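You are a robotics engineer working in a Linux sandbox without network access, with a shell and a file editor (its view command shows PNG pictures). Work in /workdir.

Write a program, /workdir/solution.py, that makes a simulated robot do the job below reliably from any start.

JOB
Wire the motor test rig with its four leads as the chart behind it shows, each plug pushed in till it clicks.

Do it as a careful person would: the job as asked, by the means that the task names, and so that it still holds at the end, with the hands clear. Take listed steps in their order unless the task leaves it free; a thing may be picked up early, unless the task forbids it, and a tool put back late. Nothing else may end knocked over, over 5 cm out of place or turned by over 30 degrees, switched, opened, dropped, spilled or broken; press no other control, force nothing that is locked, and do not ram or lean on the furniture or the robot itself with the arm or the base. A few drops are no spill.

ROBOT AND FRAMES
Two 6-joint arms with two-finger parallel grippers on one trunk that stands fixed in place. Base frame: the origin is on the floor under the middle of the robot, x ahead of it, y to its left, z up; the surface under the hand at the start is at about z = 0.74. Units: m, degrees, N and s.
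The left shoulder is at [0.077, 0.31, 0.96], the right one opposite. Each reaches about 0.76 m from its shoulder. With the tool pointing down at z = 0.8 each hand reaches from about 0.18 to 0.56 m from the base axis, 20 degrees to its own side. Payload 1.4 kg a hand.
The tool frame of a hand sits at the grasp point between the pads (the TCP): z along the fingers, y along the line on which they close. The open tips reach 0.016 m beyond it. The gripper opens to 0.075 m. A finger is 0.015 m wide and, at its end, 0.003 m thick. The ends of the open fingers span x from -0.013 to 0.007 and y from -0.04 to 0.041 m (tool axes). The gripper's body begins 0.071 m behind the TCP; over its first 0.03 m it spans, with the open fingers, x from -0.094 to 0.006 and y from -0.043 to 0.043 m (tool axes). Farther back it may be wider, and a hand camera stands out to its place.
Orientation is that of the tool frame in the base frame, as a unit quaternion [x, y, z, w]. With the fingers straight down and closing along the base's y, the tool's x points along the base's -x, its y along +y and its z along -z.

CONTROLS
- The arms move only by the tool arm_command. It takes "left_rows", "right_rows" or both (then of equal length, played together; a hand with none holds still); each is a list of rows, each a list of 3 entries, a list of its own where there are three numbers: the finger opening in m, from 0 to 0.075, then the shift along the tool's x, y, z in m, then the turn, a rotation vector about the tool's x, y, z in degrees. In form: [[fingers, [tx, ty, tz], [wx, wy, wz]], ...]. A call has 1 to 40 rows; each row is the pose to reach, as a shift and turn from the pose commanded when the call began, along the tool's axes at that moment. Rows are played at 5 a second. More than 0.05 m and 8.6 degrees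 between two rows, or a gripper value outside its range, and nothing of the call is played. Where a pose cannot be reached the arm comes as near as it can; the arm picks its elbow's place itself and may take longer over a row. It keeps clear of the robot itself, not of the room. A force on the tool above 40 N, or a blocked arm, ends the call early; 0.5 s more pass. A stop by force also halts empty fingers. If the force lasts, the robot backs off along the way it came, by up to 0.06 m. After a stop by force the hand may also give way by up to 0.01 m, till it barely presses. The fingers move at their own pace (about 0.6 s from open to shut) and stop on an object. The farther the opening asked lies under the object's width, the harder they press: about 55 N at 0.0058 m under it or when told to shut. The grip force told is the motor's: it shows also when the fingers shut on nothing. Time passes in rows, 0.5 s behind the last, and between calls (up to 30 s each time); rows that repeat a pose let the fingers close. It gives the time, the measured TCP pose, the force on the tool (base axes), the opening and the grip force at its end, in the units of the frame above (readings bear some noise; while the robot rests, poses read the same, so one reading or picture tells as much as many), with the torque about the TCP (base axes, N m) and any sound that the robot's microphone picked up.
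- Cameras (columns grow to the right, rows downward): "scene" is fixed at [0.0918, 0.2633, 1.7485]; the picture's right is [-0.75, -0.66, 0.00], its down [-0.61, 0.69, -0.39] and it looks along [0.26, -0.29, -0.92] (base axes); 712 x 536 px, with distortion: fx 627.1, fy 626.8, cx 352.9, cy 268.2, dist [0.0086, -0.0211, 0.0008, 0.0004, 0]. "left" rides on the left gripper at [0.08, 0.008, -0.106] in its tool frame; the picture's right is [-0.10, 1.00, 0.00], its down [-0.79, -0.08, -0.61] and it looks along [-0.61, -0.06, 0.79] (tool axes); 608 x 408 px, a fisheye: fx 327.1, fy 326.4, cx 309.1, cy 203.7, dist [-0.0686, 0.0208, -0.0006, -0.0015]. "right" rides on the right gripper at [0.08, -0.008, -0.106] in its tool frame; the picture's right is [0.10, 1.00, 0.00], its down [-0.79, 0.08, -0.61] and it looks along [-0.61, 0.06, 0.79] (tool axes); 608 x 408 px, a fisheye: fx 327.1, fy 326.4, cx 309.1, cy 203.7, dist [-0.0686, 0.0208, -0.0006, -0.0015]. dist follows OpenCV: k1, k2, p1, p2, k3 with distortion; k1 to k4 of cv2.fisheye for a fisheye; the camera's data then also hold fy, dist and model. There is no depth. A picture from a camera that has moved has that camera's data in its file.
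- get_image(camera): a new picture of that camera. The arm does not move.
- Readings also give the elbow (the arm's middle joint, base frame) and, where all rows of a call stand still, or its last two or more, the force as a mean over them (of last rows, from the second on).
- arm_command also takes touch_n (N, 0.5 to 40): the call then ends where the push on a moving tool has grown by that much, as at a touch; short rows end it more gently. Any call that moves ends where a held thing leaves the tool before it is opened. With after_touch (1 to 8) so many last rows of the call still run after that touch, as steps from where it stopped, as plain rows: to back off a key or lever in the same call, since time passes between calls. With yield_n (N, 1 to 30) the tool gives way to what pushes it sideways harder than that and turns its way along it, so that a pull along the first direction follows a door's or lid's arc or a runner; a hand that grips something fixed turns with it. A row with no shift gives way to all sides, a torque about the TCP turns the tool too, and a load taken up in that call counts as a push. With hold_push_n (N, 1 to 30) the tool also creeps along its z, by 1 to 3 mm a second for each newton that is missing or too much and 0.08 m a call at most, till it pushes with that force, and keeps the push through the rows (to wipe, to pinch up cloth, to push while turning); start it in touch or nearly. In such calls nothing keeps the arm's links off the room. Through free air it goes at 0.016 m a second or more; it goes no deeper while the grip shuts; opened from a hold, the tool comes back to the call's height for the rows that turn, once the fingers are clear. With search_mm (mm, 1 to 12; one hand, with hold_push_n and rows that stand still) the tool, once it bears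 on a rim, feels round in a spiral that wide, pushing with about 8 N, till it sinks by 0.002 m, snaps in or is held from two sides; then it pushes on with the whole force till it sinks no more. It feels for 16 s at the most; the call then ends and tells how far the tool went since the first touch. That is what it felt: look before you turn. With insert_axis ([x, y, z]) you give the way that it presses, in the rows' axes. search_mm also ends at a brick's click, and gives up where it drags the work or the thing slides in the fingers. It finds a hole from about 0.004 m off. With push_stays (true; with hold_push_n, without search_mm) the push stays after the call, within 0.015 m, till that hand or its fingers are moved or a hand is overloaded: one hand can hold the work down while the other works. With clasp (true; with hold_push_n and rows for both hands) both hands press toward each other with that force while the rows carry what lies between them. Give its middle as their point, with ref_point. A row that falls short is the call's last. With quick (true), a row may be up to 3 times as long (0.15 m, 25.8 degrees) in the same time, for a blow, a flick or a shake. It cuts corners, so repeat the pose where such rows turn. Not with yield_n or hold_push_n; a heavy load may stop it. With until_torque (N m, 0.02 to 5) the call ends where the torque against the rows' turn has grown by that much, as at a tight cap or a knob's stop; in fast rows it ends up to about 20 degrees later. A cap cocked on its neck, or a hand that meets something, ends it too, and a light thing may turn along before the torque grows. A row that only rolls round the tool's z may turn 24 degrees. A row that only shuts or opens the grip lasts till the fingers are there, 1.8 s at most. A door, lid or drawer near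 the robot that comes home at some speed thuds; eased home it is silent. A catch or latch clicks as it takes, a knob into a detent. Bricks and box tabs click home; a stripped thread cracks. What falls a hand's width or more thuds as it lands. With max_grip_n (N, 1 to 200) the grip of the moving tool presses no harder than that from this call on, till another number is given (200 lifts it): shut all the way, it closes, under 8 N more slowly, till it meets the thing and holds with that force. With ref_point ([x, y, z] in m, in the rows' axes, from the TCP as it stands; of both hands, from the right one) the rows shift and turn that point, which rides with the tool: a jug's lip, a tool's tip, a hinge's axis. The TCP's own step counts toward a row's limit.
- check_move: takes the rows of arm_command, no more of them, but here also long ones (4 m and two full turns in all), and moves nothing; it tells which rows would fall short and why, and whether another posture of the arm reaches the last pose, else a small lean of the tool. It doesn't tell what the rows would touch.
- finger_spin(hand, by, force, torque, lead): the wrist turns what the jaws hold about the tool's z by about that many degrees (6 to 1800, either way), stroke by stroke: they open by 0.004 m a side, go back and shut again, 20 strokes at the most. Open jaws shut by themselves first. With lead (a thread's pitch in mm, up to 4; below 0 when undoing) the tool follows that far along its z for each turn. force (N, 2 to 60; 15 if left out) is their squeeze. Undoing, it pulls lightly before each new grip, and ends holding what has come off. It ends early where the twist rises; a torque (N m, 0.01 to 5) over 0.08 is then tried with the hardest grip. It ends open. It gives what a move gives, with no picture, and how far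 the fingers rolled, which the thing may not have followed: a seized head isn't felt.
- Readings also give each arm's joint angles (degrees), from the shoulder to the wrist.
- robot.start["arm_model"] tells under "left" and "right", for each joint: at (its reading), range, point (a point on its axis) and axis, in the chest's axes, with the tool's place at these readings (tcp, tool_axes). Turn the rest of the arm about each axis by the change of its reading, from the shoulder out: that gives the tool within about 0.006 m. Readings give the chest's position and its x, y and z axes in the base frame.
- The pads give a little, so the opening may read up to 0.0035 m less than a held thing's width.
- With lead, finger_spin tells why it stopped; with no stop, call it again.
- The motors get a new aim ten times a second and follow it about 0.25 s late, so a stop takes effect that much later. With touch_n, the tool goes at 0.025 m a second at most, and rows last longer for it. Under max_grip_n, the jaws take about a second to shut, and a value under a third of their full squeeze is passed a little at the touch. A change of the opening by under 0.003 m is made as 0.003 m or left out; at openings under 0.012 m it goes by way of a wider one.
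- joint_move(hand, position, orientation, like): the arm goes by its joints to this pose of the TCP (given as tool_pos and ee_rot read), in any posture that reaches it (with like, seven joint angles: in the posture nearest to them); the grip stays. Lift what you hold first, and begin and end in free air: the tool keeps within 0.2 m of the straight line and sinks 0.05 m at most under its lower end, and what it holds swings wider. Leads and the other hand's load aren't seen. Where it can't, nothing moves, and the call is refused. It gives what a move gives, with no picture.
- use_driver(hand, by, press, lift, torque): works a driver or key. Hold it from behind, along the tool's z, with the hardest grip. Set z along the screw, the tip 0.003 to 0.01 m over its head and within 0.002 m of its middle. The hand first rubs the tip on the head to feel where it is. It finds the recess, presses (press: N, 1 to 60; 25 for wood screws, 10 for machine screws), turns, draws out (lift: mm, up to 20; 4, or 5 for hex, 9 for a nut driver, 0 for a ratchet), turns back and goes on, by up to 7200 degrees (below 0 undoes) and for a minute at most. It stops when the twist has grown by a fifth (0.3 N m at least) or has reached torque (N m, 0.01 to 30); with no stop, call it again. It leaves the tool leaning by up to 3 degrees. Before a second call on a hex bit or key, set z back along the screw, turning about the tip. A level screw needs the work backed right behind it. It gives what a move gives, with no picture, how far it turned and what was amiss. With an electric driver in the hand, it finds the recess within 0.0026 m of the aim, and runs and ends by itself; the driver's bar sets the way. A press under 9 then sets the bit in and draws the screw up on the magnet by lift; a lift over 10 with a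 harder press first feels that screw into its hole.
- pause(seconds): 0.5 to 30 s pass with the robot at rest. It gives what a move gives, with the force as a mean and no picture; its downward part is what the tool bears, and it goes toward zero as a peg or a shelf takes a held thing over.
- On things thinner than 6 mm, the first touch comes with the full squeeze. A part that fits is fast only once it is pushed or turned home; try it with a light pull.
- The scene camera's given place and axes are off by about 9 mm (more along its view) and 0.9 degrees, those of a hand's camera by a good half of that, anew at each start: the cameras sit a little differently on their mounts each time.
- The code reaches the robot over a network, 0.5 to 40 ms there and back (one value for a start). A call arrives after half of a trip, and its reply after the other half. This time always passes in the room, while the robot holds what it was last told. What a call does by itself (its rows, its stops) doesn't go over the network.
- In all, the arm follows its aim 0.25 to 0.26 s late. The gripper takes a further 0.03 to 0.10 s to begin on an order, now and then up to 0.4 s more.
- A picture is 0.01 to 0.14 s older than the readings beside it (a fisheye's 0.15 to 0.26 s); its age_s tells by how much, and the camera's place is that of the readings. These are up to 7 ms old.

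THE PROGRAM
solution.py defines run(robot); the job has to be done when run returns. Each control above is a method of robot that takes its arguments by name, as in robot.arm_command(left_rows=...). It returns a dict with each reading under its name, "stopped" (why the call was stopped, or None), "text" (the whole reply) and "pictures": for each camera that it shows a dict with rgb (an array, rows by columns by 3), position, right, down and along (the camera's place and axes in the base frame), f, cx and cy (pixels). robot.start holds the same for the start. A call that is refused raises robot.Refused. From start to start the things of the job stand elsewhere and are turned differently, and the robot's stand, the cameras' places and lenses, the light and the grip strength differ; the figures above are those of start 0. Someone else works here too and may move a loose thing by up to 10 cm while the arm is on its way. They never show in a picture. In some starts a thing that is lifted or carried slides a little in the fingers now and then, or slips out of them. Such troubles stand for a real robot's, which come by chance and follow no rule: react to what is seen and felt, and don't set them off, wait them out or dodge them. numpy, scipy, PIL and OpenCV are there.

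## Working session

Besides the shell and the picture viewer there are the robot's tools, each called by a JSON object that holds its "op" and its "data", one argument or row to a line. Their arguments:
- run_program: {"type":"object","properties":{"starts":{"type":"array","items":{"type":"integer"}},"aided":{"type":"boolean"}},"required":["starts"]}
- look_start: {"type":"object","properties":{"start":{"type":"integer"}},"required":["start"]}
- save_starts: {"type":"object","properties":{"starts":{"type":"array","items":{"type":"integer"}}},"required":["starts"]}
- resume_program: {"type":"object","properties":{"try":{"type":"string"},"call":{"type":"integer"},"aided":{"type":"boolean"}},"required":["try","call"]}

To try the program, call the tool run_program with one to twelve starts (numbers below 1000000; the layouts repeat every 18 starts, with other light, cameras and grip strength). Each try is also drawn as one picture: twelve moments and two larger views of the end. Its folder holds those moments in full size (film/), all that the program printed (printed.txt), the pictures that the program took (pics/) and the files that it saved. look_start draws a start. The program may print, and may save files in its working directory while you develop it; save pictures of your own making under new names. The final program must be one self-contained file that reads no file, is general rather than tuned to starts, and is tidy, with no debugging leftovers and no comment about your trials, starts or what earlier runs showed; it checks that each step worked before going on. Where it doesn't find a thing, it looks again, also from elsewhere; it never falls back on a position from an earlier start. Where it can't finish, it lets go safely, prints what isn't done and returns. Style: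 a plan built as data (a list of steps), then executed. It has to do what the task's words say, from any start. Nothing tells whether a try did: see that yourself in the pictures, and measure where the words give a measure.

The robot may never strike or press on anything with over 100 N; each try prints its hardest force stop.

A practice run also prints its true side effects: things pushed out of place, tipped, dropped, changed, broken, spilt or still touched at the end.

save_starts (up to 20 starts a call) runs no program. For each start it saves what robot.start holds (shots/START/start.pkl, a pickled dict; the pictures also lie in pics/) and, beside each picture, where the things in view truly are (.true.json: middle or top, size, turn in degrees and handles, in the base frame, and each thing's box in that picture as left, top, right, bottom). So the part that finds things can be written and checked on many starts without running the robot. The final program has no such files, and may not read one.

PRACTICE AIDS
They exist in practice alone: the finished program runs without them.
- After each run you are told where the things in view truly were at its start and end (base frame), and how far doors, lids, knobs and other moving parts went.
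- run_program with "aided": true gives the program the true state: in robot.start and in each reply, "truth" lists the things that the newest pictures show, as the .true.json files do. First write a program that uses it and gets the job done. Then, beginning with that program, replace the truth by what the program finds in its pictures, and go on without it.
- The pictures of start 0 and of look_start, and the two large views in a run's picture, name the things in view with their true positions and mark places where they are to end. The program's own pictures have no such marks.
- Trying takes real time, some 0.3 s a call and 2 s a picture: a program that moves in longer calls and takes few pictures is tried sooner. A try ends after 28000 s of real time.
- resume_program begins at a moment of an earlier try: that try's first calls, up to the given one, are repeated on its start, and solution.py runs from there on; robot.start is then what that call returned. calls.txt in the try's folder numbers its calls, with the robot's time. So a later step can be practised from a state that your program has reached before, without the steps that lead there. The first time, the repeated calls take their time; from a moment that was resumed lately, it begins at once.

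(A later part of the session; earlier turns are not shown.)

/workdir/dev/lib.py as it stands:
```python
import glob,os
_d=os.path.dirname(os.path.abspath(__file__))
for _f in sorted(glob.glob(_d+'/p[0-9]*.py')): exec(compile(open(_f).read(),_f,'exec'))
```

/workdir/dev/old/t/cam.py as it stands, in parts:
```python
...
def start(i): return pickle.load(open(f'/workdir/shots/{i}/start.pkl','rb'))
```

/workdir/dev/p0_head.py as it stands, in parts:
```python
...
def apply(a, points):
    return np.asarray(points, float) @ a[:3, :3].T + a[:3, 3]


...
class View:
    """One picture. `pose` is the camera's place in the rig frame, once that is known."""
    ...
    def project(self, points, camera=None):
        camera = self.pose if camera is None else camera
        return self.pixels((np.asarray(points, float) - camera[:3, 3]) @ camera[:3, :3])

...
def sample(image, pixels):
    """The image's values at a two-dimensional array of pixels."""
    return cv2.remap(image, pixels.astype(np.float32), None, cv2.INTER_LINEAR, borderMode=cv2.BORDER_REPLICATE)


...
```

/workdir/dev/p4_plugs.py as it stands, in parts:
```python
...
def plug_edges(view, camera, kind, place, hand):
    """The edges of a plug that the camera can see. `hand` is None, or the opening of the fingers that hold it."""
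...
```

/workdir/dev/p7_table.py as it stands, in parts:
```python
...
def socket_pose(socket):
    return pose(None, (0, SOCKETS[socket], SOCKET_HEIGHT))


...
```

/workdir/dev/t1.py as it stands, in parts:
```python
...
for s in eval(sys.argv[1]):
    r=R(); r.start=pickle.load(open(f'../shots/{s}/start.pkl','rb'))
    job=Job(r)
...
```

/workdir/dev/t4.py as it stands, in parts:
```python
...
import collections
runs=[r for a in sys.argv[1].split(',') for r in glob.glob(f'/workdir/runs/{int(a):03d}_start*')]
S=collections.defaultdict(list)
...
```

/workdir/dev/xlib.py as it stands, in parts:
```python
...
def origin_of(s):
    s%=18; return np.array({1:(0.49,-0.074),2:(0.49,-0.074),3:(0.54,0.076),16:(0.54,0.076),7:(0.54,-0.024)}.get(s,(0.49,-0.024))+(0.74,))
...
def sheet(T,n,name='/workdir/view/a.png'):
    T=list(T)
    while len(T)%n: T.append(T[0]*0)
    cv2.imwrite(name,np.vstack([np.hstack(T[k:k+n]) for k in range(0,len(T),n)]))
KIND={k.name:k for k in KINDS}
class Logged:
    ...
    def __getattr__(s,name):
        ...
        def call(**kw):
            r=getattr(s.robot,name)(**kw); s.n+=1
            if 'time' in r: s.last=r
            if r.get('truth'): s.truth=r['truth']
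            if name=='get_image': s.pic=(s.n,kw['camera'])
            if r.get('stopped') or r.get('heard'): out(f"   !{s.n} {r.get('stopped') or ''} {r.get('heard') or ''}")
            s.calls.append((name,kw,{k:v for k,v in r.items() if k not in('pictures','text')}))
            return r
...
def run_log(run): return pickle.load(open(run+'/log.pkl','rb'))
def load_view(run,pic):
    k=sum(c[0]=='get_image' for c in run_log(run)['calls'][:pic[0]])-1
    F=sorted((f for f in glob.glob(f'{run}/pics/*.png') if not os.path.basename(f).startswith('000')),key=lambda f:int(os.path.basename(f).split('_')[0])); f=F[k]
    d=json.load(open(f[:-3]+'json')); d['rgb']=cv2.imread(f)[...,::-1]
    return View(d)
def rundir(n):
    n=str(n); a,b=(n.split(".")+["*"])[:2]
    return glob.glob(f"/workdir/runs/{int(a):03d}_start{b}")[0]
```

{"op": "run_program", "data": {
  "starts": [0,1,2,3,4,5],
  "aided": true
}}

```text
start 0: the program ran to its end; ended at 140 s after 76 calls; force stops 0; side effects: none; picture: runs/018_start0/film.png
truly, at the start (base frame, m): red lead middle [0.333, 0.035, 0.743]; red lead plug middle [0.436, 0.068, 0.745], turned -87.0 degrees; red lead plug middle [0.438, 0.01, 0.745], turned -87.0 degrees; red lead middle [0.285, -0.237, 0.743]; red lead plug middle [0.392, -0.221, 0.745], turned -97.0 degrees; red lead plug middle [0.385, -0.279, 0.745], turned -97.0 degrees; blue lead middle [0.269, -0.138, 0.743]; blue lead plug middle [0.37, -0.094, 0.746], turned -82.0 degrees; blue lead plug middle [0.379, -0.152, 0.746], turned -82.0 degrees; black lead middle [0.272, 0.209, 0.743]; black lead plug middle [0.38, 0.202, 0.745], turned -110.0 degrees; black lead plug middle [0.361, 0.147, 0.745], turned -109.0 degrees; arm board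 middle [0.397, -0.425, 0.748], turned -90.0 degrees; orange motor arm middle [0.3, -0.423, 0.771], turned -88.0 degrees; blue motor arm middle [0.365, -0.423, 0.771], turned -89.0 degrees; orange motor arm middle [0.429, -0.423, 0.771], turned -91.0 degrees
truly, at the end (base frame, m): red lead middle [0.333, 0.031, 0.743]; red lead plug middle [0.436, 0.068, 0.745], turned -87.0 degrees; red lead plug middle [0.438, 0.01, 0.745], turned -84.0 degrees; red lead middle [0.285, -0.237, 0.743]; red lead plug middle [0.392, -0.221, 0.745], turned -97.0 degrees; red lead plug middle [0.385, -0.279, 0.745], turned -97.0 degrees; blue lead middle [0.269, -0.138, 0.743]; blue lead plug middle [0.37, -0.095, 0.746], turned -84.0 degrees; blue lead plug middle [0.379, -0.152, 0.746], turned -82.0 degrees; black lead middle [0.374, -0.192, 0.771]; black lead plug middle [0.477, -0.154, 0.782], turned -90.0 degrees; black lead plug middle [0.477, -0.23, 0.782], turned -90.0 degrees; orange motor arm middle [0.3, -0.423, 0.771], turned -88.0 degrees; blue motor arm middle [0.365, -0.423, 0.771], turned -89.0 degrees; orange motor arm middle [0.429, -0.423, 0.771], turned -91.0 degrees; arm board middle [0.397, -0.425, 0.748], turned -90.0 degrees
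calls 76 t 140 cpu 13 setbacks 0 dabs 5 snaps 2

start 1: the program ran to its end; ended at 223 s after 124 calls; force stops 0; side effects: none; picture: runs/018_start1/film.png
truly, at the start (base frame, m): red lead middle [0.337, -0.01, 0.746]; red lead plug middle [0.44, -0.012, 0.745], turned -106.0 degrees; red lead plug middle [0.438, -0.037, 0.745], turned -91.0 degrees; red lead middle [0.3, -0.347, 0.743]; red lead plug middle [0.388, -0.292, 0.745], turned -67.0 degrees; red lead plug middle [0.411, -0.345, 0.745], turned -67.0 degrees; blue lead middle [0.317, -0.149, 0.743]; blue lead plug middle [0.427, -0.15, 0.746], turned -105.0 degrees; blue lead plug middle [0.412, -0.206, 0.746], turned -105.0 degrees; black lead middle [0.327, 0.06, 0.746]; black lead plug middle [0.408, 0.127, 0.745], turned -65.0 degrees; black lead plug middle [0.423, 0.101, 0.746], turned -53.0 degrees; arm board middle [0.397, -0.475, 0.748], turned -90.0 degrees; orange motor arm middle [0.3, -0.473, 0.771], turned -88.0 degrees; blue motor arm middle [0.365, -0.473, 0.771], turned -89.0 degrees; orange motor arm middle [0.429, -0.473, 0.771], turned -91.0 degrees
truly, at the end (base frame, m): red lead middle [0.343, -0.095, 0.768]; red lead plug middle [0.429, -0.04, 0.755], turned -148.0 degrees; red lead plug middle [0.435, -0.055, 0.75], turned -43.0 degrees; red lead middle [0.3, -0.347, 0.743]; red lead plug middle [0.388, -0.292, 0.745], turned -67.0 degrees; red lead plug middle [0.411, -0.345, 0.745], turned -67.0 degrees; blue lead middle [0.317, -0.15, 0.743]; blue lead plug middle [0.428, -0.148, 0.746], turned -103.0 degrees; blue lead plug middle [0.412, -0.206, 0.746], turned -106.0 degrees; black lead middle [0.374, -0.242, 0.769]; black lead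 plug middle [0.477, -0.204, 0.782], turned -90.0 degrees; black lead plug middle [0.477, -0.28, 0.782], turned -90.0 degrees; orange motor arm middle [0.3, -0.473, 0.771], turned -88.0 degrees; blue motor arm middle [0.365, -0.473, 0.771], turned -89.0 degrees; arm board middle [0.397, -0.475, 0.748], turned -90.0 degrees; orange motor arm middle [0.429, -0.473, 0.771], turned -91.0 degrees
calls 124 t 222 cpu 16 setbacks 0 dabs 18 snaps 2

start 2: the program ran to its end; ended at 231 s after 135 calls; force stops 0; side effects: none; picture: runs/018_start2/film.png
truly, at the start (base frame, m): red lead middle [0.271, 0.01, 0.743]; red lead plug middle [0.379, 0.015, 0.745], turned -102.0 degrees; red lead plug middle [0.368, -0.037, 0.745], turned -100.0 degrees; red lead middle [0.25, -0.212, 0.743]; red lead plug middle [0.356, -0.23, 0.745], turned -115.0 degrees; red lead plug middle [0.331, -0.283, 0.745], turned -115.0 degrees; blue lead middle [0.29, -0.077, 0.743]; blue lead plug middle [0.397, -0.107, 0.746], turned -119.0 degrees; blue lead plug middle [0.366, -0.156, 0.746], turned -122.0 degrees; black lead middle [0.315, 0.134, 0.743]; black lead plug middle [0.42, 0.159, 0.745], turned -92.0 degrees; black lead plug middle [0.418, 0.101, 0.745], turned -92.0 degrees; arm board middle [0.397, -0.475, 0.748], turned -90.0 degrees; orange motor arm middle [0.3, -0.473, 0.771], turned -88.0 degrees; blue motor arm middle [0.365, -0.473, 0.771], turned -89.0 degrees; orange motor arm middle [0.429, -0.473, 0.771], turned -91.0 degrees
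truly, at the end (base frame, m): red lead middle [0.27, -0.004, 0.743]; red lead plug middle [0.375, -0.019, 0.745], turned -115.0 degrees; red lead plug middle [0.354, -0.075, 0.745], turned -116.0 degrees; red lead middle [0.25, -0.212, 0.743]; red lead plug middle [0.356, -0.23, 0.745], turned -115.0 degrees; red lead plug middle [0.331, -0.283, 0.745], turned -115.0 degrees; blue lead middle [0.284, -0.102, 0.743]; blue lead plug middle [0.396, -0.108, 0.746], turned -113.0 degrees; blue lead plug middle [0.37, -0.175, 0.746], turned -113.0 degrees; black lead middle [0.374, -0.242, 0.77]; black lead plug middle [0.477, -0.204, 0.782], turned -90.0 degrees; black lead plug middle [0.477, -0.28, 0.782], turned -90.0 degrees; orange motor arm middle [0.3, -0.473, 0.771], turned -88.0 degrees; blue motor arm middle [0.365, -0.473, 0.771], turned -89.0 degrees; arm board middle [0.397, -0.475, 0.748], turned -90.0 degrees; orange motor arm middle [0.429, -0.473, 0.771], turned -91.0 degrees
calls 135 t 231 cpu 13 setbacks 1 dabs 8 snaps 2

start 3: the program ran to its end; ended at 301 s after 181 calls; force stops 0; side effects: none; picture: runs/018_start3/film.png
truly, at the start (base frame, m): red lead middle [0.359, 0.077, 0.746]; red lead plug middle [0.432, 0.157, 0.745], turned -59.0 degrees; red lead plug middle [0.463, 0.108, 0.746], turned -58.0 degrees; red lead middle [0.363, -0.074, 0.743]; red lead plug middle [0.471, -0.078, 0.745], turned -107.0 degrees; red lead plug middle [0.454, -0.133, 0.745], turned -107.0 degrees; blue lead middle [0.361, 0.041, 0.743]; blue lead plug middle [0.473, 0.052, 0.746], turned -97.0 degrees; blue lead plug middle [0.46, -0.003, 0.746], turned -98.0 degrees; black lead middle [0.374, 0.216, 0.743]; black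 lead plug middle [0.467, 0.271, 0.745], turned -75.0 degrees; black lead plug middle [0.482, 0.215, 0.745], turned -75.0 degrees; orange motor arm middle [0.35, -0.323, 0.771], turned -88.0 degrees; arm board middle [0.447, -0.325, 0.748], turned -90.0 degrees; blue motor arm middle [0.415, -0.323, 0.771], turned -89.0 degrees; spare anticlockwise propeller middle [0.08, 0.543, 0.606], turned 0.0 degrees
truly, at the end (base frame, m): red lead middle [0.36, 0.075, 0.746]; red lead plug middle [0.432, 0.156, 0.745], turned -57.0 degrees; red lead plug middle [0.463, 0.107, 0.746], turned -57.0 degrees; red lead middle [0.363, -0.074, 0.743]; red lead plug middle [0.471, -0.078, 0.745], turned -107.0 degrees; red lead plug middle [0.454, -0.133, 0.745], turned -107.0 degrees; blue lead middle [0.363, 0.04, 0.743]; blue lead plug middle [0.474, 0.052, 0.746], turned -95.0 degrees; blue lead plug middle [0.462, -0.008, 0.746], turned -105.0 degrees; black lead middle [0.424, -0.092, 0.769]; black lead plug middle [0.527, -0.054, 0.782], turned -90.0 degrees; black lead plug middle [0.527, -0.13, 0.782], turned -90.0 degrees; orange motor arm middle [0.35, -0.323, 0.771], turned -88.0 degrees; blue motor arm middle [0.415, -0.323, 0.771], turned -89.0 degrees; orange motor arm middle [0.479, -0.323, 0.771], turned -91.0 degrees; arm board middle [0.447, -0.325, 0.748], turned -90.0 degrees
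calls 181 t 301 cpu 15 setbacks 0 dabs 40 snaps 2

start 4: the program ran to its end; ended at 158 s after 87 calls; force stops 0; side effects: none; picture: runs/018_start4/film.png
truly, at the start (base frame, m): red lead middle [0.269, 0.047, 0.743]; red lead plug middle [0.376, 0.066, 0.745], turned -95.0 degrees; red lead plug middle [0.37, 0.008, 0.745], turned -95.0 degrees; red lead middle [0.283, -0.194, 0.745]; red lead plug middle [0.388, -0.194, 0.746], turned -105.0 degrees; red lead plug middle [0.383, -0.228, 0.745], turned -94.0 degrees; blue lead middle [0.308, -0.118, 0.743]; blue lead plug middle [0.398, -0.051, 0.746], turned -66.0 degrees; blue lead plug middle [0.417, -0.105, 0.746], turned -70.0 degrees; black lead middle [0.271, 0.2, 0.743]; black lead plug middle [0.379, 0.209, 0.745], turned -100.0 degrees; black lead plug middle [0.368, 0.152, 0.745], turned -100.0 degrees; arm board middle [0.397, -0.425, 0.748], turned -90.0 degrees; orange motor arm middle [0.3, -0.423, 0.771], turned -88.0 degrees; blue motor arm middle [0.365, -0.423, 0.771], turned -89.0 degrees; orange motor arm middle [0.429, -0.423, 0.771], turned -91.0 degrees
truly, at the end (base frame, m): red lead middle [0.269, 0.038, 0.743]; red lead plug middle [0.376, 0.065, 0.745], turned -94.0 degrees; red lead plug middle [0.368, -0.016, 0.745], turned -101.0 degrees; red lead middle [0.283, -0.194, 0.745]; red lead plug middle [0.388, -0.194, 0.746], turned -104.0 degrees; red lead plug middle [0.383, -0.228, 0.745], turned -94.0 degrees; blue lead middle [0.311, -0.12, 0.743]; blue lead plug middle [0.405, -0.06, 0.746], turned -69.0 degrees; blue lead plug middle [0.417, -0.105, 0.746], turned -70.0 degrees; black lead middle [0.374, -0.192, 0.768]; black lead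 plug middle [0.477, -0.154, 0.782], turned -90.0 degrees; black lead plug middle [0.477, -0.23, 0.782], turned -90.0 degrees; orange motor arm middle [0.3, -0.423, 0.771], turned -88.0 degrees; blue motor arm middle [0.365, -0.423, 0.771], turned -89.0 degrees; orange motor arm middle [0.429, -0.423, 0.771], turned -91.0 degrees; arm board middle [0.397, -0.425, 0.748], turned -90.0 degrees
calls 87 t 158 cpu 10 setbacks 0 dabs 11 snaps 2

start 5: the program ran to its end; ended at 167 s after 90 calls; force stops 0; side effects: none; picture: runs/018_start5/film.png
truly, at the start (base frame, m): red lead middle [0.292, -0.01, 0.745]; red lead plug middle [0.374, 0.062, 0.745], turned -64.0 degrees; red lead plug middle [0.398, 0.009, 0.746], turned -63.0 degrees; red lead middle [0.321, -0.177, 0.743]; red lead plug middle [0.426, -0.153, 0.745], turned -93.0 degrees; red lead plug middle [0.423, -0.211, 0.745], turned -93.0 degrees; blue lead middle [0.294, -0.075, 0.743]; blue lead plug middle [0.402, -0.051, 0.746], turned -93.0 degrees; blue lead plug middle [0.399, -0.109, 0.746], turned -93.0 degrees; black lead middle [0.311, 0.2, 0.743]; black lead plug middle [0.418, 0.212, 0.745], turned -99.0 degrees; black lead plug middle [0.409, 0.155, 0.745], turned -99.0 degrees; arm board middle [0.397, -0.425, 0.748], turned -90.0 degrees; orange motor arm middle [0.3, -0.423, 0.771], turned -88.0 degrees; blue motor arm middle [0.365, -0.423, 0.771], turned -89.0 degrees; orange motor arm middle [0.429, -0.423, 0.771], turned -91.0 degrees
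truly, at the end (base frame, m): red lead middle [0.293, -0.012, 0.745]; red lead plug middle [0.374, 0.062, 0.745], turned -63.0 degrees; red lead plug middle [0.399, 0.004, 0.746], turned -64.0 degrees; red lead middle [0.321, -0.177, 0.743]; red lead plug middle [0.426, -0.153, 0.745], turned -93.0 degrees; red lead plug middle [0.423, -0.211, 0.745], turned -93.0 degrees; blue lead middle [0.294, -0.079, 0.743]; blue lead plug middle [0.402, -0.051, 0.746], turned -93.0 degrees; blue lead plug middle [0.4, -0.114, 0.746], turned -90.0 degrees; black lead middle [0.374, -0.192, 0.771]; black lead plug middle [0.477, -0.154, 0.782], turned -90.0 degrees; black lead plug middle [0.477, -0.23, 0.782], turned -90.0 degrees; orange motor arm middle [0.3, -0.423, 0.771], turned -88.0 degrees; blue motor arm middle [0.365, -0.423, 0.771], turned -89.0 degrees; orange motor arm middle [0.429, -0.423, 0.771], turned -91.0 degrees; arm board middle [0.397, -0.425, 0.748], turned -90.0 degrees
calls 90 t 167 cpu 13 setbacks 1 dabs 4 snaps 2
```

```bash
cd /workdir/dev; cat > brief.sh <<'E'
#!/bin/bash
# brief.sh RUN[.START] : one line per grasp with what followed
for d in /workdir/runs/$(printf %03d ${1%%.*})_start$([[ $1 == *.* ]] && echo ${1##*.} || echo '*'); do echo "== ${d##*/}"
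awk '/ grasp /||/ grasp$/{if(l)print l; l=$0; sub(/ grasp/,"",l); sub(/ lead/,"",l); sub(/socket=/,"",l); l=l" |"; next}
/ dab /{l=l"."; next} / press /{l=l ($0~/snap/?"S":"p"); next} / survey /{l=l"o"; next}
/setback/{s=$0; sub(/.*why=/,"",s); l=l" ["$1" "substr(s,1,42)"]"; next} /!.*(pop|thud)/{l=l" "$1 $NF; next} /!.*force/{l=l" "$1"F"; next} /Error|inspect/{l=l" "$0} END{print l}' $d/notes.txt | cut -c1-${2:-200}; done
E
./brief.sh 18; python show.py 18.1 "[5,9,70]" top
```

```text
== 018_start0
oo
8 motor right at(-116,167,-21) H38/-24 op41 as0 enNone c0.36 STAND IN |...pSoo
44 motor right at(-18,-118,15) H38/-24 op41 as0 enNone c0.24 DRIVER MOTOR |..ppS
== 018_start1
oooooo
24 motor right at(-56,182,38) H38/-24 op29 as0 enNone c0.50 STAND IN |.ppSo
52 motor right at(-66,-91,39) H32/-23 op29 as0 en0 c0.82 DRIVER MOTOR |..p....p....p...p....pS
== 018_start2
oo
8 motor right at(-58,174,-2) H38/-24 op41 as0 enNone c0.21 STAND IN | [23 something keeps the fingers from getting d]o
29 motor right at(-59,177,-1) H32/-23 op41 as0 enNone c0.23 STAND IN |.ppSo
57 motor right at(-126,-52,68) H32/-23 op41 as0 en-9 c0.42 DRIVER MOTOR |..pppppppp....pppppppp.ppppS
== 018_start3
oooo
16 motor left at(-46,142,14) H44/-24 op41 as0 enNone c0.84 STAND IN |....pSo
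46 motor right at(-136,-73,64) H38/-24 op41 as0 en0 c0.12 DRIVER MOTOR |..p....p....p...p...p....p....p.p....p....p...pS
== 018_start4
oo
8 motor right at(-109,174,-10) H38/-24 op41 as0 enNone c0.26 STAND IN |...ppSo
39 motor right at(-144,-66,72) H32/-23 op34 as0 en6 c0.65 DRIVER MOTOR |.p...p....ppS
== 018_start5
oo
8 motor right at(-68,176,-8) H38/-24 op41 as0 enNone c0.43 STAND IN |..ppSo
45 motor right at(-107,-55,59) H32/-23 op41 as0 en-24 c1.33 DRIVER MOTOR | [52 the plug isn't where it was seen]o
57 motor right at(-137,-37,72) H38/-24 op41 as0 en0 c0.39 DRIVER MOTOR |..ppS
```

View /workdir/runs/018_start1/film.png

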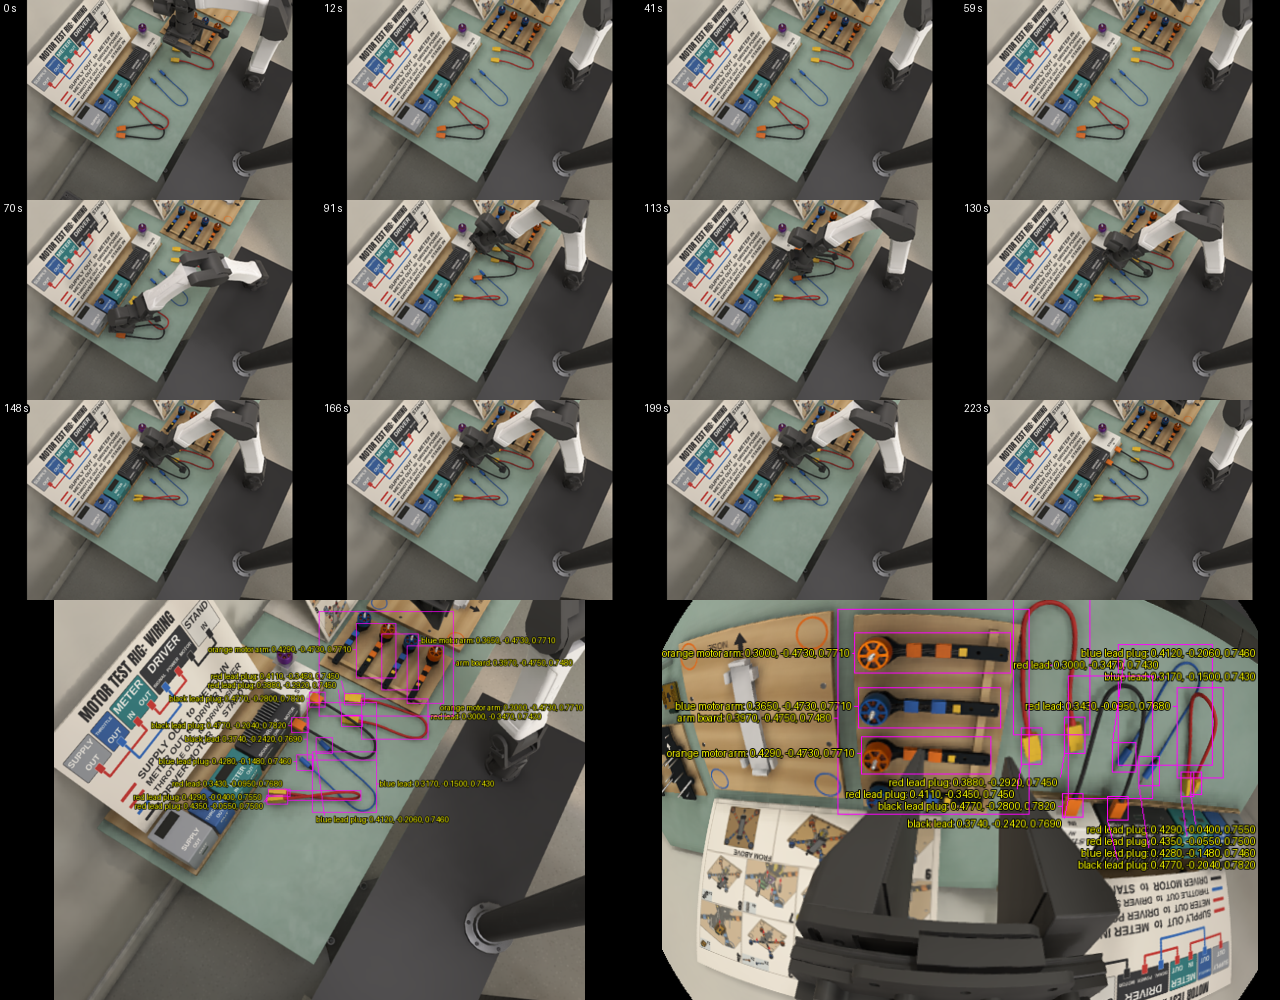

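```bash
cd /workdir/dev; cat > t5.py <<'E'
from xlib import *
T=[]
for s in range(18):
    st=pickle.load(open(f'../shots/{s}/start.pkl','rb')); v=View(st['pictures']['scene']); v.pose=v.reported; o=origin_of(s)
    xs=np.arange(0.0,-0.32,-0.0016); ys=np.arange(0.32,-0.32,-0.0016); G=np.stack(np.broadcast_arrays(xs[:,None],ys[None],0.004),-1)+o
    im=np.ascontiguousarray(sample(v.rgb,v.project(G)).astype(np.uint8)[...,::-1]); cv2.putText(im,str(s),(5,190),0,0.7,(0,0,0),2); T.append(im)
sheet(T,4)
E
python t5.py
```

```text
(no output)
```

View /workdir/view/a.png

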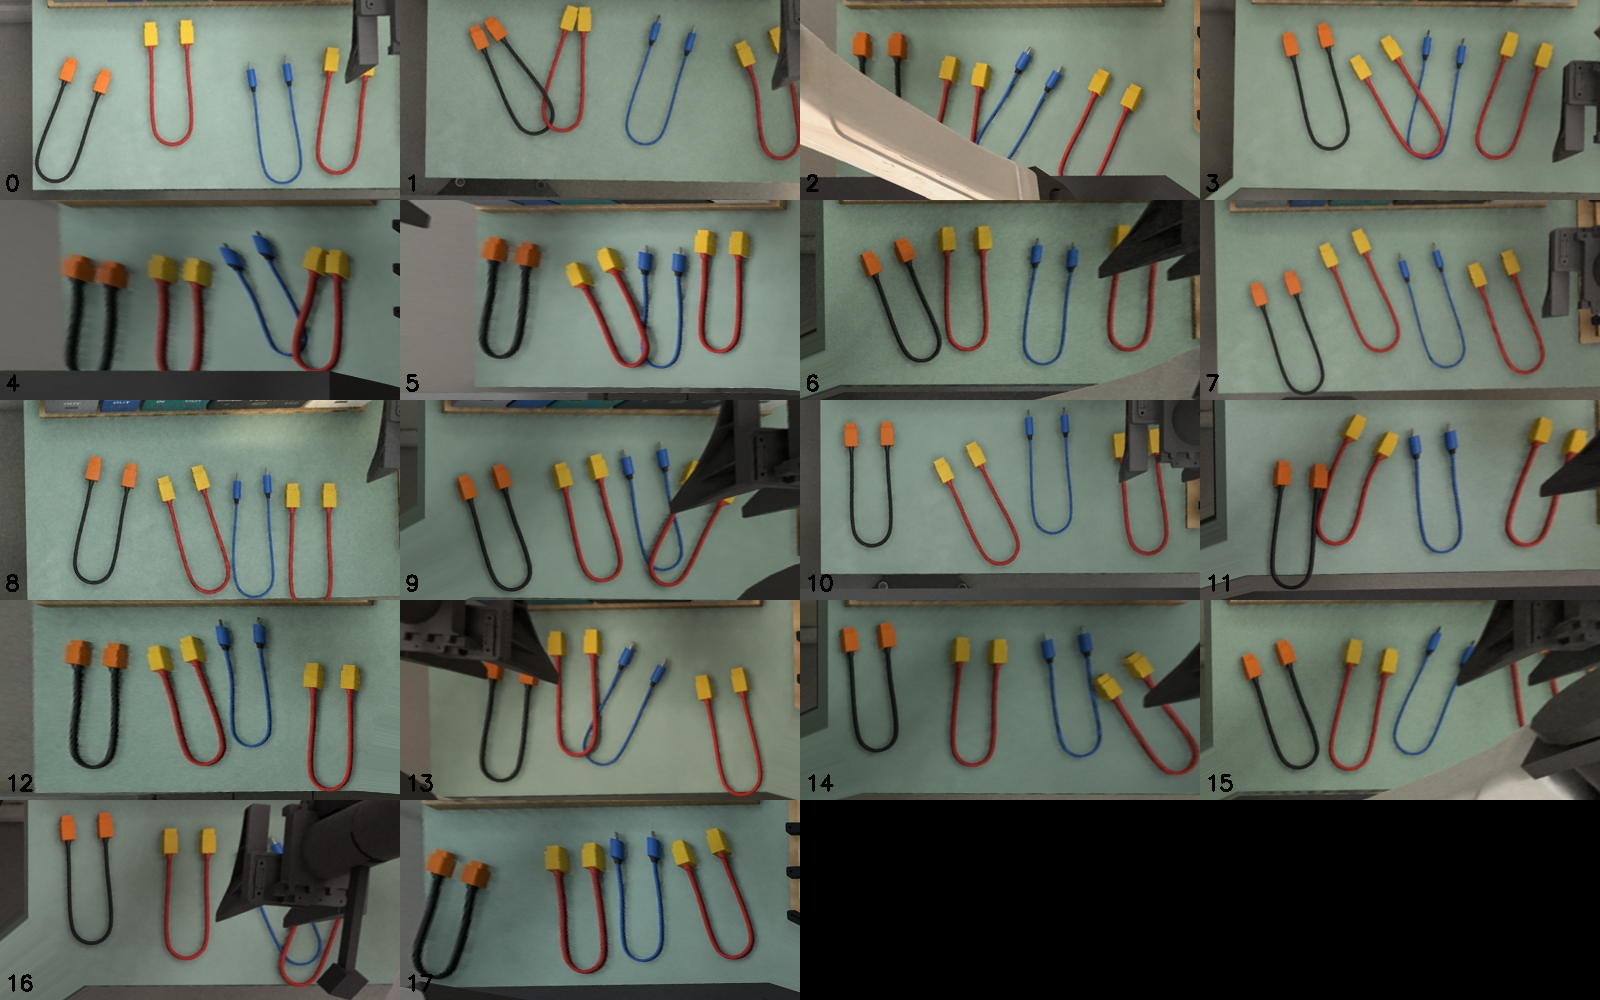

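```bash
cd /workdir/runs; awk '$1>=46 && $1<=92' 018_start3/notes.txt | sed -e 's/offset.*miss/miss/; s/ heard=//; s/force=//' | cut -c1-150; echo; awk '$1>=57 && $1<=100' 018_start2/notes.txt | sed -e 's/offset.*miss/miss/; s/ heard=//; s/force=//; s/stopped in row/row/' | cut -c1-150
```

```text
46 survey m9 mot(-136,-73,64) pow(-55,-160,-16) sup(-64,38,34) sig(-67,-89,-20) sup(-96,87,32)
46 grasp motor lead right at(-136,-73,64) H38/-24 op41 as0 en0 c0.12 socket=DRIVER MOTOR
49 lying m16 moved[ 0.7 -4.4  1.1] [-1.8  2.   3. ] tool[-3.5  1.1 -1.7] [  3.8 -10.1  67.4] T[-0.5 -0.2 -0.9] -0 88 sh0.76
54 lying m13 moved[-0.7 -1.3  1.5] [0.1 0.1 0.2] tool[ 0.2 -0.  -1.3] [ 1.4  2.5 14.3] T[-1.1 -1.3 -0.7] -2 88 sh0.75
56 lying m9 moved[ 0.1 -1.   0.8] [ 0.1  0.2 -0.2] tool[-0.7  0.2 -0.5] [-0.8  1.5  1. ] T[-0.8 -1.1 -1. ] -1 88 sh0.91
57 grip opening=0.0208
60 held m9 share=0.848 moved[-2.6  0.2  0.3] [ 0.1 -0.3  0.1] T[ 0.7  0.1 -1.2] -2 89
62 held m10 share=0.823 moved[-2.7  0.2  0.1] [ 0.1 -0.3  0.2] T[ 1.  -0.8 -0.3] -1 89
62 dry at[-0.3  0.4 -0.1] [-10.   -0.9  -1.1]
64 dab at[-0.1  0.2  0.1] [0.5 1.4 0.2] miss[1.4 0.2] m10 T[ 0.5 -0.7 -1.1] -1 89
66 dab at[0.1 0.1 0. ] [ 0.6 -0.3  0.6] miss[-0.3  0.6] m11 T[ 0.6 -0.3 -0.6] -1 89
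68 press [15, 0, 0] [0.1 0.1 0.1] [-8.1 -0.4  0.6] m11 T[ 0.9 -0.4 -0.7] -1 89
70 held m10 share=0.742 moved[-2.5  0.  -0.1] [-0.  -0.2 -0.1] T[-0.7  0.3 -0.7] -0 89
72 dab at[-0.1  0.2  0.4] [-0.6  2.6  1.2] miss[2.6 1.2] m10 T[-0.6 -0.5 -1.1] -1 89
74 dab at[-0.1  0.1 -0. ] [-0.2 -1.7  0.7] miss[-1.7  0.7] m11 T[-0.2 -0.7 -0.5] -0 89
76 dab at[-0.2  0.5  0.1] [-0.7 -1.  -2.5] miss[-1.  -2.6] m10 T[-0.7 -0.  -0.6] 0 89
78 dab at[0.1 0.2 0. ] [-0.3 -0.1  0.8] miss[-0.1  0.8] m11 T[-0.3 -0.1 -0.5] 0 89
80 press [15, 0, 0] [-0.3  0.7  0.2] [-9.3 -0.2  0.7] m11 T[-0.3 -0.3 -0.4] 0 89
82 held m10 share=0.838 moved[-2.7 -0.4 -0.4] [ 0.1 -0.3  0.2] T[-1.2 -0.4  0.1] -0 88
84 dab at[0.1 0.1 0.6] [-1.1  3.6  0.2] miss[3.7 1. ] m10 T[-1.1 -0.5 -0.1] -0 89
86 dab at[-0.3  0.5  0.1] [-1.3  0.7 -3.3] miss[ 0.7 -2.6] m10 T[-1.3 -0.3 -0.4] -1 88
88 dab at[-0.3  0.3  0.2] [-0.3 -1.2  1.3] miss[-1.2  2. ] m10 T[-1.3 -0.3 -1. ] -1 89
90 dab at[-0.1  0.6  0.4] [-1.3 -1.3 -2.6] miss[-1.3 -1.9] m10 T[-1.3 -0.4 -0.8] -1 88
92 press [15, 0, 0] [-0.3  0.9  0.3] [-11.4  -1.1  -4. ] m10 T[-1.4 -0.2 -0.1] -1 88

57 survey m11 mot(-126,-52,68) pow(-121,-163,-26) sup(-123,-7,-26) sig(-109,-105,-23) sig(-84,-38,-23) pow(-145,-216,-25) sup(-102,50,-26)
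57 grasp motor lead right at(-126,-52,68) H32/-23 op41 as0 en-9 c0.42 socket=DRIVER MOTOR
59 lying m14 moved[-5.9  1.  -2.7] [-0.8  0.4  0.2] tool[ 5.3 -0.5  1.5] [-5.6 -3.1 62.3] T[-0.1  0.4 -1.3] 0 84 sh0.82
64 lying m10 moved[-0.6 -0.  -0.9] [ 0.2 -0.   0. ] tool[ 0.4 -0.2  1.1] [ 1.  -0.6 13. ] T[-0.1  0.5 -1.1] -1 84 sh0.77
66 lying m10 moved[-0.1  0.1 -0.1] [-0.1  0.1 -0. ] tool[-0.   0.5 -0. ] [-2.9 -0.3 -2.7] T[-0.3  0.6 -1.1] -1 84 sh0.67
67 grip opening=0.0209
70 held m9 share=0.551 moved[-1.7  1.   0. ] [-0.1 -0.2 -0.2] T[ 2.  -0.3 -1.3] -1 88
72 held m10 share=0.5 moved[-1.9  1.1 -0.2] [-0.1 -0.2 -0.2] T[ 2.4 -0.1 -1.2] -1 89
72 dry at[ 0.1  0.2 -0.7] [-8.6 -0.3 -1. ]
74 dab at[-0.1  0.1 -0. ] [1.9 0.4 2.1] miss[0.4 2.1] m10 T[ 1.9 -0.6 -1.1] -0 90
76 dab at[ 0.3  0.  -0.1] [ 1.9  0.8 -0.2] miss[ 0.8 -0.2] m10 T[ 1.9 -0.2 -1.5] -0 90
78 press [15, 0, 0] [0.1 0.4 0.2] [-7.   0.4  0.1] m10 T[ 2.   0.4 -1.1] -1 89
80 press [24, -1, 1] [0.1 0.6 0.2] [-6.8  0.4  0.2] m10 T[ 2.2  0.4 -1. ] 0 89
82 press [27, -2, 1] [0.2 0.5 0.3] [-6.6  0.3  0.3] m10 T[ 2.4  0.3 -0.9] 0 89
84 press [30, -3, 2] [0.4 0.2 0.2] [-6.7  0.3  0.3] m10 T[ 2.3  0.2 -1. ] 0 90
86 press [30, -3, 2] [0.4 0.3 0.2] [-6.6  0.2  0.3] m10 T[ 2.4  0.2 -0.9] 0 89
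88 press [32, -4, 2] [0.6 0.  0.2] [-6.6 -0.   0.4] m10 T[ 2.4 -0.  -0.9] 0 90
90 press [32, -4, 2] [0.6 0.3 0.1] [-6.3 -0.3  0.6] m10 T[ 2.7 -0.3 -0.7] 0 89
92 press [-12, 0, 0] [-0.5  2.   0.1] [-15.9   0.2  -4.7] m8 T[ 0.1  0.2 -2.5] 0 88
94 held m9 share=0.712 moved[-1.9  1.3 -0.2] [-0.5 -0.1 -1.1] T[ 1.9  0.4 -1.9] 0 88
96 dab at[-0.4  0.2 -0.4] [ 2.7 -0.9 -0.4] miss[-1.  -0.4] m10 T[ 1.7  0.2 -1.6] 1 90
98 dab at[-0.4  0.8 -0.6] [ 1.9 -2.5 -1.4] miss[-2.6 -1.6] m11 T[ 1.9 -0.4 -1.5] 0 89
100 dab at[-0.4  0.6 -0.6] [ 2.6 -0.8 -0. ] miss[-0.9 -0.1] m10 T[ 1.6  0.3 -1.2] 0 89
```

```bash
cd /workdir/dev; cat > t6.py <<'E'
# every probe: where the tip was, and how far it truly went in
from xlib import *
runs=[r for a in sys.argv[1].split(',') for r in sorted(glob.glob(f'/workdir/runs/{int(a):03d}_start*'))]
R=[]
for run in runs:
    D=run_log(run); o=origin_of(int(run.split('start')[-1])); L=[e for e in D['log'] if e['tag'][0]!='_']
    for a,b in zip(L,L[1:]):
        if a['tag']=='dab' and b['tag']=='press' and a['kind'] in sys.argv[2]:
            k=KIND[a['kind']]; so=min(SOCKETS,key=lambda s:abs(SOCKETS[s]-a['place'][1,3]))
            t=min([t for t in D['calls'][b['n']-1][2]['truth'] if 'plug' in t['name']],key=lambda t:np.linalg.norm(np.array(t['centre'])-o-b['place'][:3,3]))
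            c=(np.array(t['centre'])-o-socket_pose(so)[:3,3])*1000; x=c[0]-(k.nose[0]-0.036)/2*1000+k.nose[0]*1000
            tip=(apply(b['place'],(k.nose[0],0,0))-socket_pose(so)[:3,3])*1000; tip0=(apply(a['place'],(k.nose[0],0,0))-socket_pose(so)[:3,3])*1000
            if np.abs(tip0[1:]).max()<1.6: R.append((so,x>2.5,f"{run[-9:].replace('_start','.')}:{b['n']} {so[-5:]} dab({tip0[1]:.1f},{tip0[2]:.1f}) then({tip[1]:.1f},{tip[2]:.1f}) in {x:.0f} true y{c[1]:.0f} z{c[2]-0.8:.1f} yaw{t['yaw']+90:.0f} tilt{t['tilt']} adv{tip[0]-tip0[0]:.1f}"))
for r in sorted(R,key=lambda r:r[:2]): print(r[2])
E
python t6.py 16,17,18 black
```

```text
18.1:73 MOTOR dab(0.0,0.4) then(0.2,0.3) in 1 true y0 z0.5 yaw0 tilt90 adv0.4
18.1:85 MOTOR dab(-0.2,0.8) then(-0.3,0.7) in 1 true y0 z0.5 yaw0 tilt89 adv0.8
18.1:97 MOTOR dab(0.3,0.6) then(0.3,0.7) in 1 true y0 z0.5 yaw-1 tilt90 adv0.6
18.1:107 MOTOR dab(-0.7,0.9) then(-0.2,1.0) in 1 true y0 z0.5 yaw0 tilt89 adv0.7
18.2:78 MOTOR dab(0.8,-0.2) then(0.4,0.1) in 1 true y0 z0.5 yaw1 tilt89 adv1.1
18.2:104 MOTOR dab(-0.2,-0.2) then(-0.2,-0.3) in 1 true y0 z1.5 yaw0 tilt88 adv0.7
18.3:68 MOTOR dab(-0.3,0.6) then(-0.4,0.6) in 1 true y0 z0.5 yaw1 tilt89 adv1.2
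18.3:80 MOTOR dab(-0.1,0.8) then(-0.2,0.6) in 1 true y0 z0.5 yaw0 tilt89 adv1.0
18.3:102 MOTOR dab(0.9,0.5) then(0.1,0.5) in 2 true y0 z0.5 yaw0 tilt89 adv0.8
18.3:112 MOTOR dab(0.8,0.4) then(-0.1,1.3) in 1 true y0 z1.5 yaw1 tilt88 adv1.1
18.3:124 MOTOR dab(-0.1,0.7) then(-0.0,0.7) in 2 true y0 z0.5 yaw0 tilt90 adv0.9
18.4:58 MOTOR dab(0.2,0.2) then(-0.1,0.2) in 2 true y0 z0.5 yaw0 tilt89 adv1.2
18.4:68 MOTOR dab(-0.0,0.5) then(0.1,0.5) in 2 true y0 z0.5 yaw0 tilt90 adv0.8
16.0:41 MOTOR dab(0.3,0.7) then(-0.4,0.7) in 4 true y-1 z1.5 yaw1 tilt89 adv2.6
17.0:34 MOTOR dab(0.9,0.6) then(-0.1,0.6) in 4 true y0 z0.5 yaw0 tilt89 adv3.7
17.2:32 MOTOR dab(-0.5,-0.1) then(-0.4,0.9) in 4 true y0 z0.5 yaw0 tilt89 adv4.7
17.3:36 MOTOR dab(0.3,0.2) then(0.1,0.1) in 4 true y0 z0.5 yaw0 tilt90 adv3.9
17.4:30 MOTOR dab(-0.2,0.4) then(-0.1,0.5) in 4 true y0 z0.5 yaw1 tilt89 adv2.9
18.0:69 MOTOR dab(-0.0,0.6) then(-0.3,0.7) in 4 true y0 z0.5 yaw1 tilt89 adv3.6
18.1:119 MOTOR dab(0.5,1.4) then(-0.1,1.5) in 3 true y0 z0.5 yaw0 tilt89 adv1.7
18.2:124 MOTOR dab(-0.2,-0.5) then(-0.0,-0.5) in 5 true y0 z0.5 yaw0 tilt89 adv-0.2
18.3:176 MOTOR dab(-0.1,0.7) then(0.1,0.7) in 5 true y0 z0.5 yaw0 tilt90 adv4.7
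18.4:80 MOTOR dab(-0.1,0.1) then(-0.4,0.2) in 4 true y0 z-0.5 yaw0 tilt92 adv3.6
18.5:83 MOTOR dab(0.2,0.5) then(0.4,0.6) in 4 true y0 z1.5 yaw0 tilt89 adv3.3
17.0:196 ND IN dab(-0.1,-0.4) then(-0.1,-0.3) in 1 true y-0 z0.5 yaw-1 tilt91 adv1.3
17.0:206 ND IN dab(0.0,0.6) then(-0.1,0.4) in 1 true y-1 z0.5 yaw0 tilt89 adv1.0
17.0:226 ND IN dab(-0.4,-0.0) then(-0.6,0.7) in 2 true y-1 z1.5 yaw0 tilt88 adv1.5
17.0:236 ND IN dab(0.7,-0.2) then(0.6,-0.3) in 0 true y-0 z-1.5 yaw0 tilt85 adv0.1
17.4:229 ND IN dab(-1.0,0.2) then(-1.0,0.1) in 1 true y-1 z0.5 yaw0 tilt91 adv0.6
17.4:237 ND IN dab(0.5,0.5) then(0.0,0.4) in 1 true y-0 z0.5 yaw0 tilt90 adv0.6
17.4:247 ND IN dab(-0.5,-0.6) then(-0.4,0.1) in 1 true y-1 z0.5 yaw0 tilt91 adv1.5
17.4:257 ND IN dab(-0.4,1.1) then(-0.4,1.0) in 2 true y-1 z0.5 yaw0 tilt89 adv1.3
17.0:246 ND IN dab(-0.0,0.5) then(-0.7,0.5) in 4 true y-1 z0.5 yaw0 tilt90 adv2.6
17.4:267 ND IN dab(0.4,0.6) then(-0.6,0.7) in 4 true y-1 z0.5 yaw0 tilt90 adv3.1
18.0:34 ND IN dab(-0.3,0.7) then(-0.8,0.5) in 4 true y-1 z0.5 yaw1 tilt89 adv4.0
18.1:43 ND IN dab(0.5,0.4) then(-0.5,0.6) in 4 true y-1 z0.5 yaw0 tilt90 adv3.5
18.2:48 ND IN dab(-0.7,-0.1) then(-0.8,0.1) in 4 true y-1 z0.5 yaw0 tilt90 adv3.8
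18.3:39 ND IN dab(0.3,-0.9) then(-1.1,0.5) in 5 true y-1 z0.5 yaw0 tilt90 adv4.8
18.4:30 ND IN dab(-0.5,0.2) then(-0.8,0.3) in 4 true y-1 z0.5 yaw0 tilt90 adv3.1
18.5:36 ND IN dab(-0.3,0.4) then(-0.6,0.4) in 4 true y-1 z0.5 yaw0 tilt89 adv3.6
```

```bash
cd /workdir/dev; cat > held.py <<'E'
# zoomed pictures of held plugs: run:call ...
from xlib import *
T=[]
for a in sys.argv[1:]:
    r,n=a.split(':'); run=rundir(r); D=run_log(run)
    e=min([e for e in D['log'] if 'camera' in e and 'place' in e],key=lambda e:abs(e['n']-int(n))); v=load_view(run,e['pic']); v.pose=e['camera']; k=KIND[e['kind']]; p=e['place']; z=4
    im=cv2.resize((255*(v.rgb/230).clip(0,1)**0.7).astype(np.uint8),None,fx=z,fy=z,interpolation=cv2.INTER_CUBIC)
    pts=plug_edges(v,v.pose,k,p,e.get('hand'))[0]
    for u in np.rint((v.project(apply(p,pts))+0.5)*z-0.5).astype(int): cv2.circle(im,tuple(u),1,(0,255,255),-1)
    c=(v.project(apply(p,[-0.012,0,0]))+0.5)*z; im=np.ascontiguousarray(cv2.getRectSubPix(im,(400,400),tuple(c))[::-1,::-1,::-1]); cv2.putText(im,a,(5,18),0,0.6,(255,255,255),2); T.append(im)
sheet(T,min(4,len(T)))
E
python held.py 18.3:62 18.3:68 18.3:176 18.3:33 18.2:72 18.2:90 18.2:124 18.1:73
```

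```text
(no output)
```

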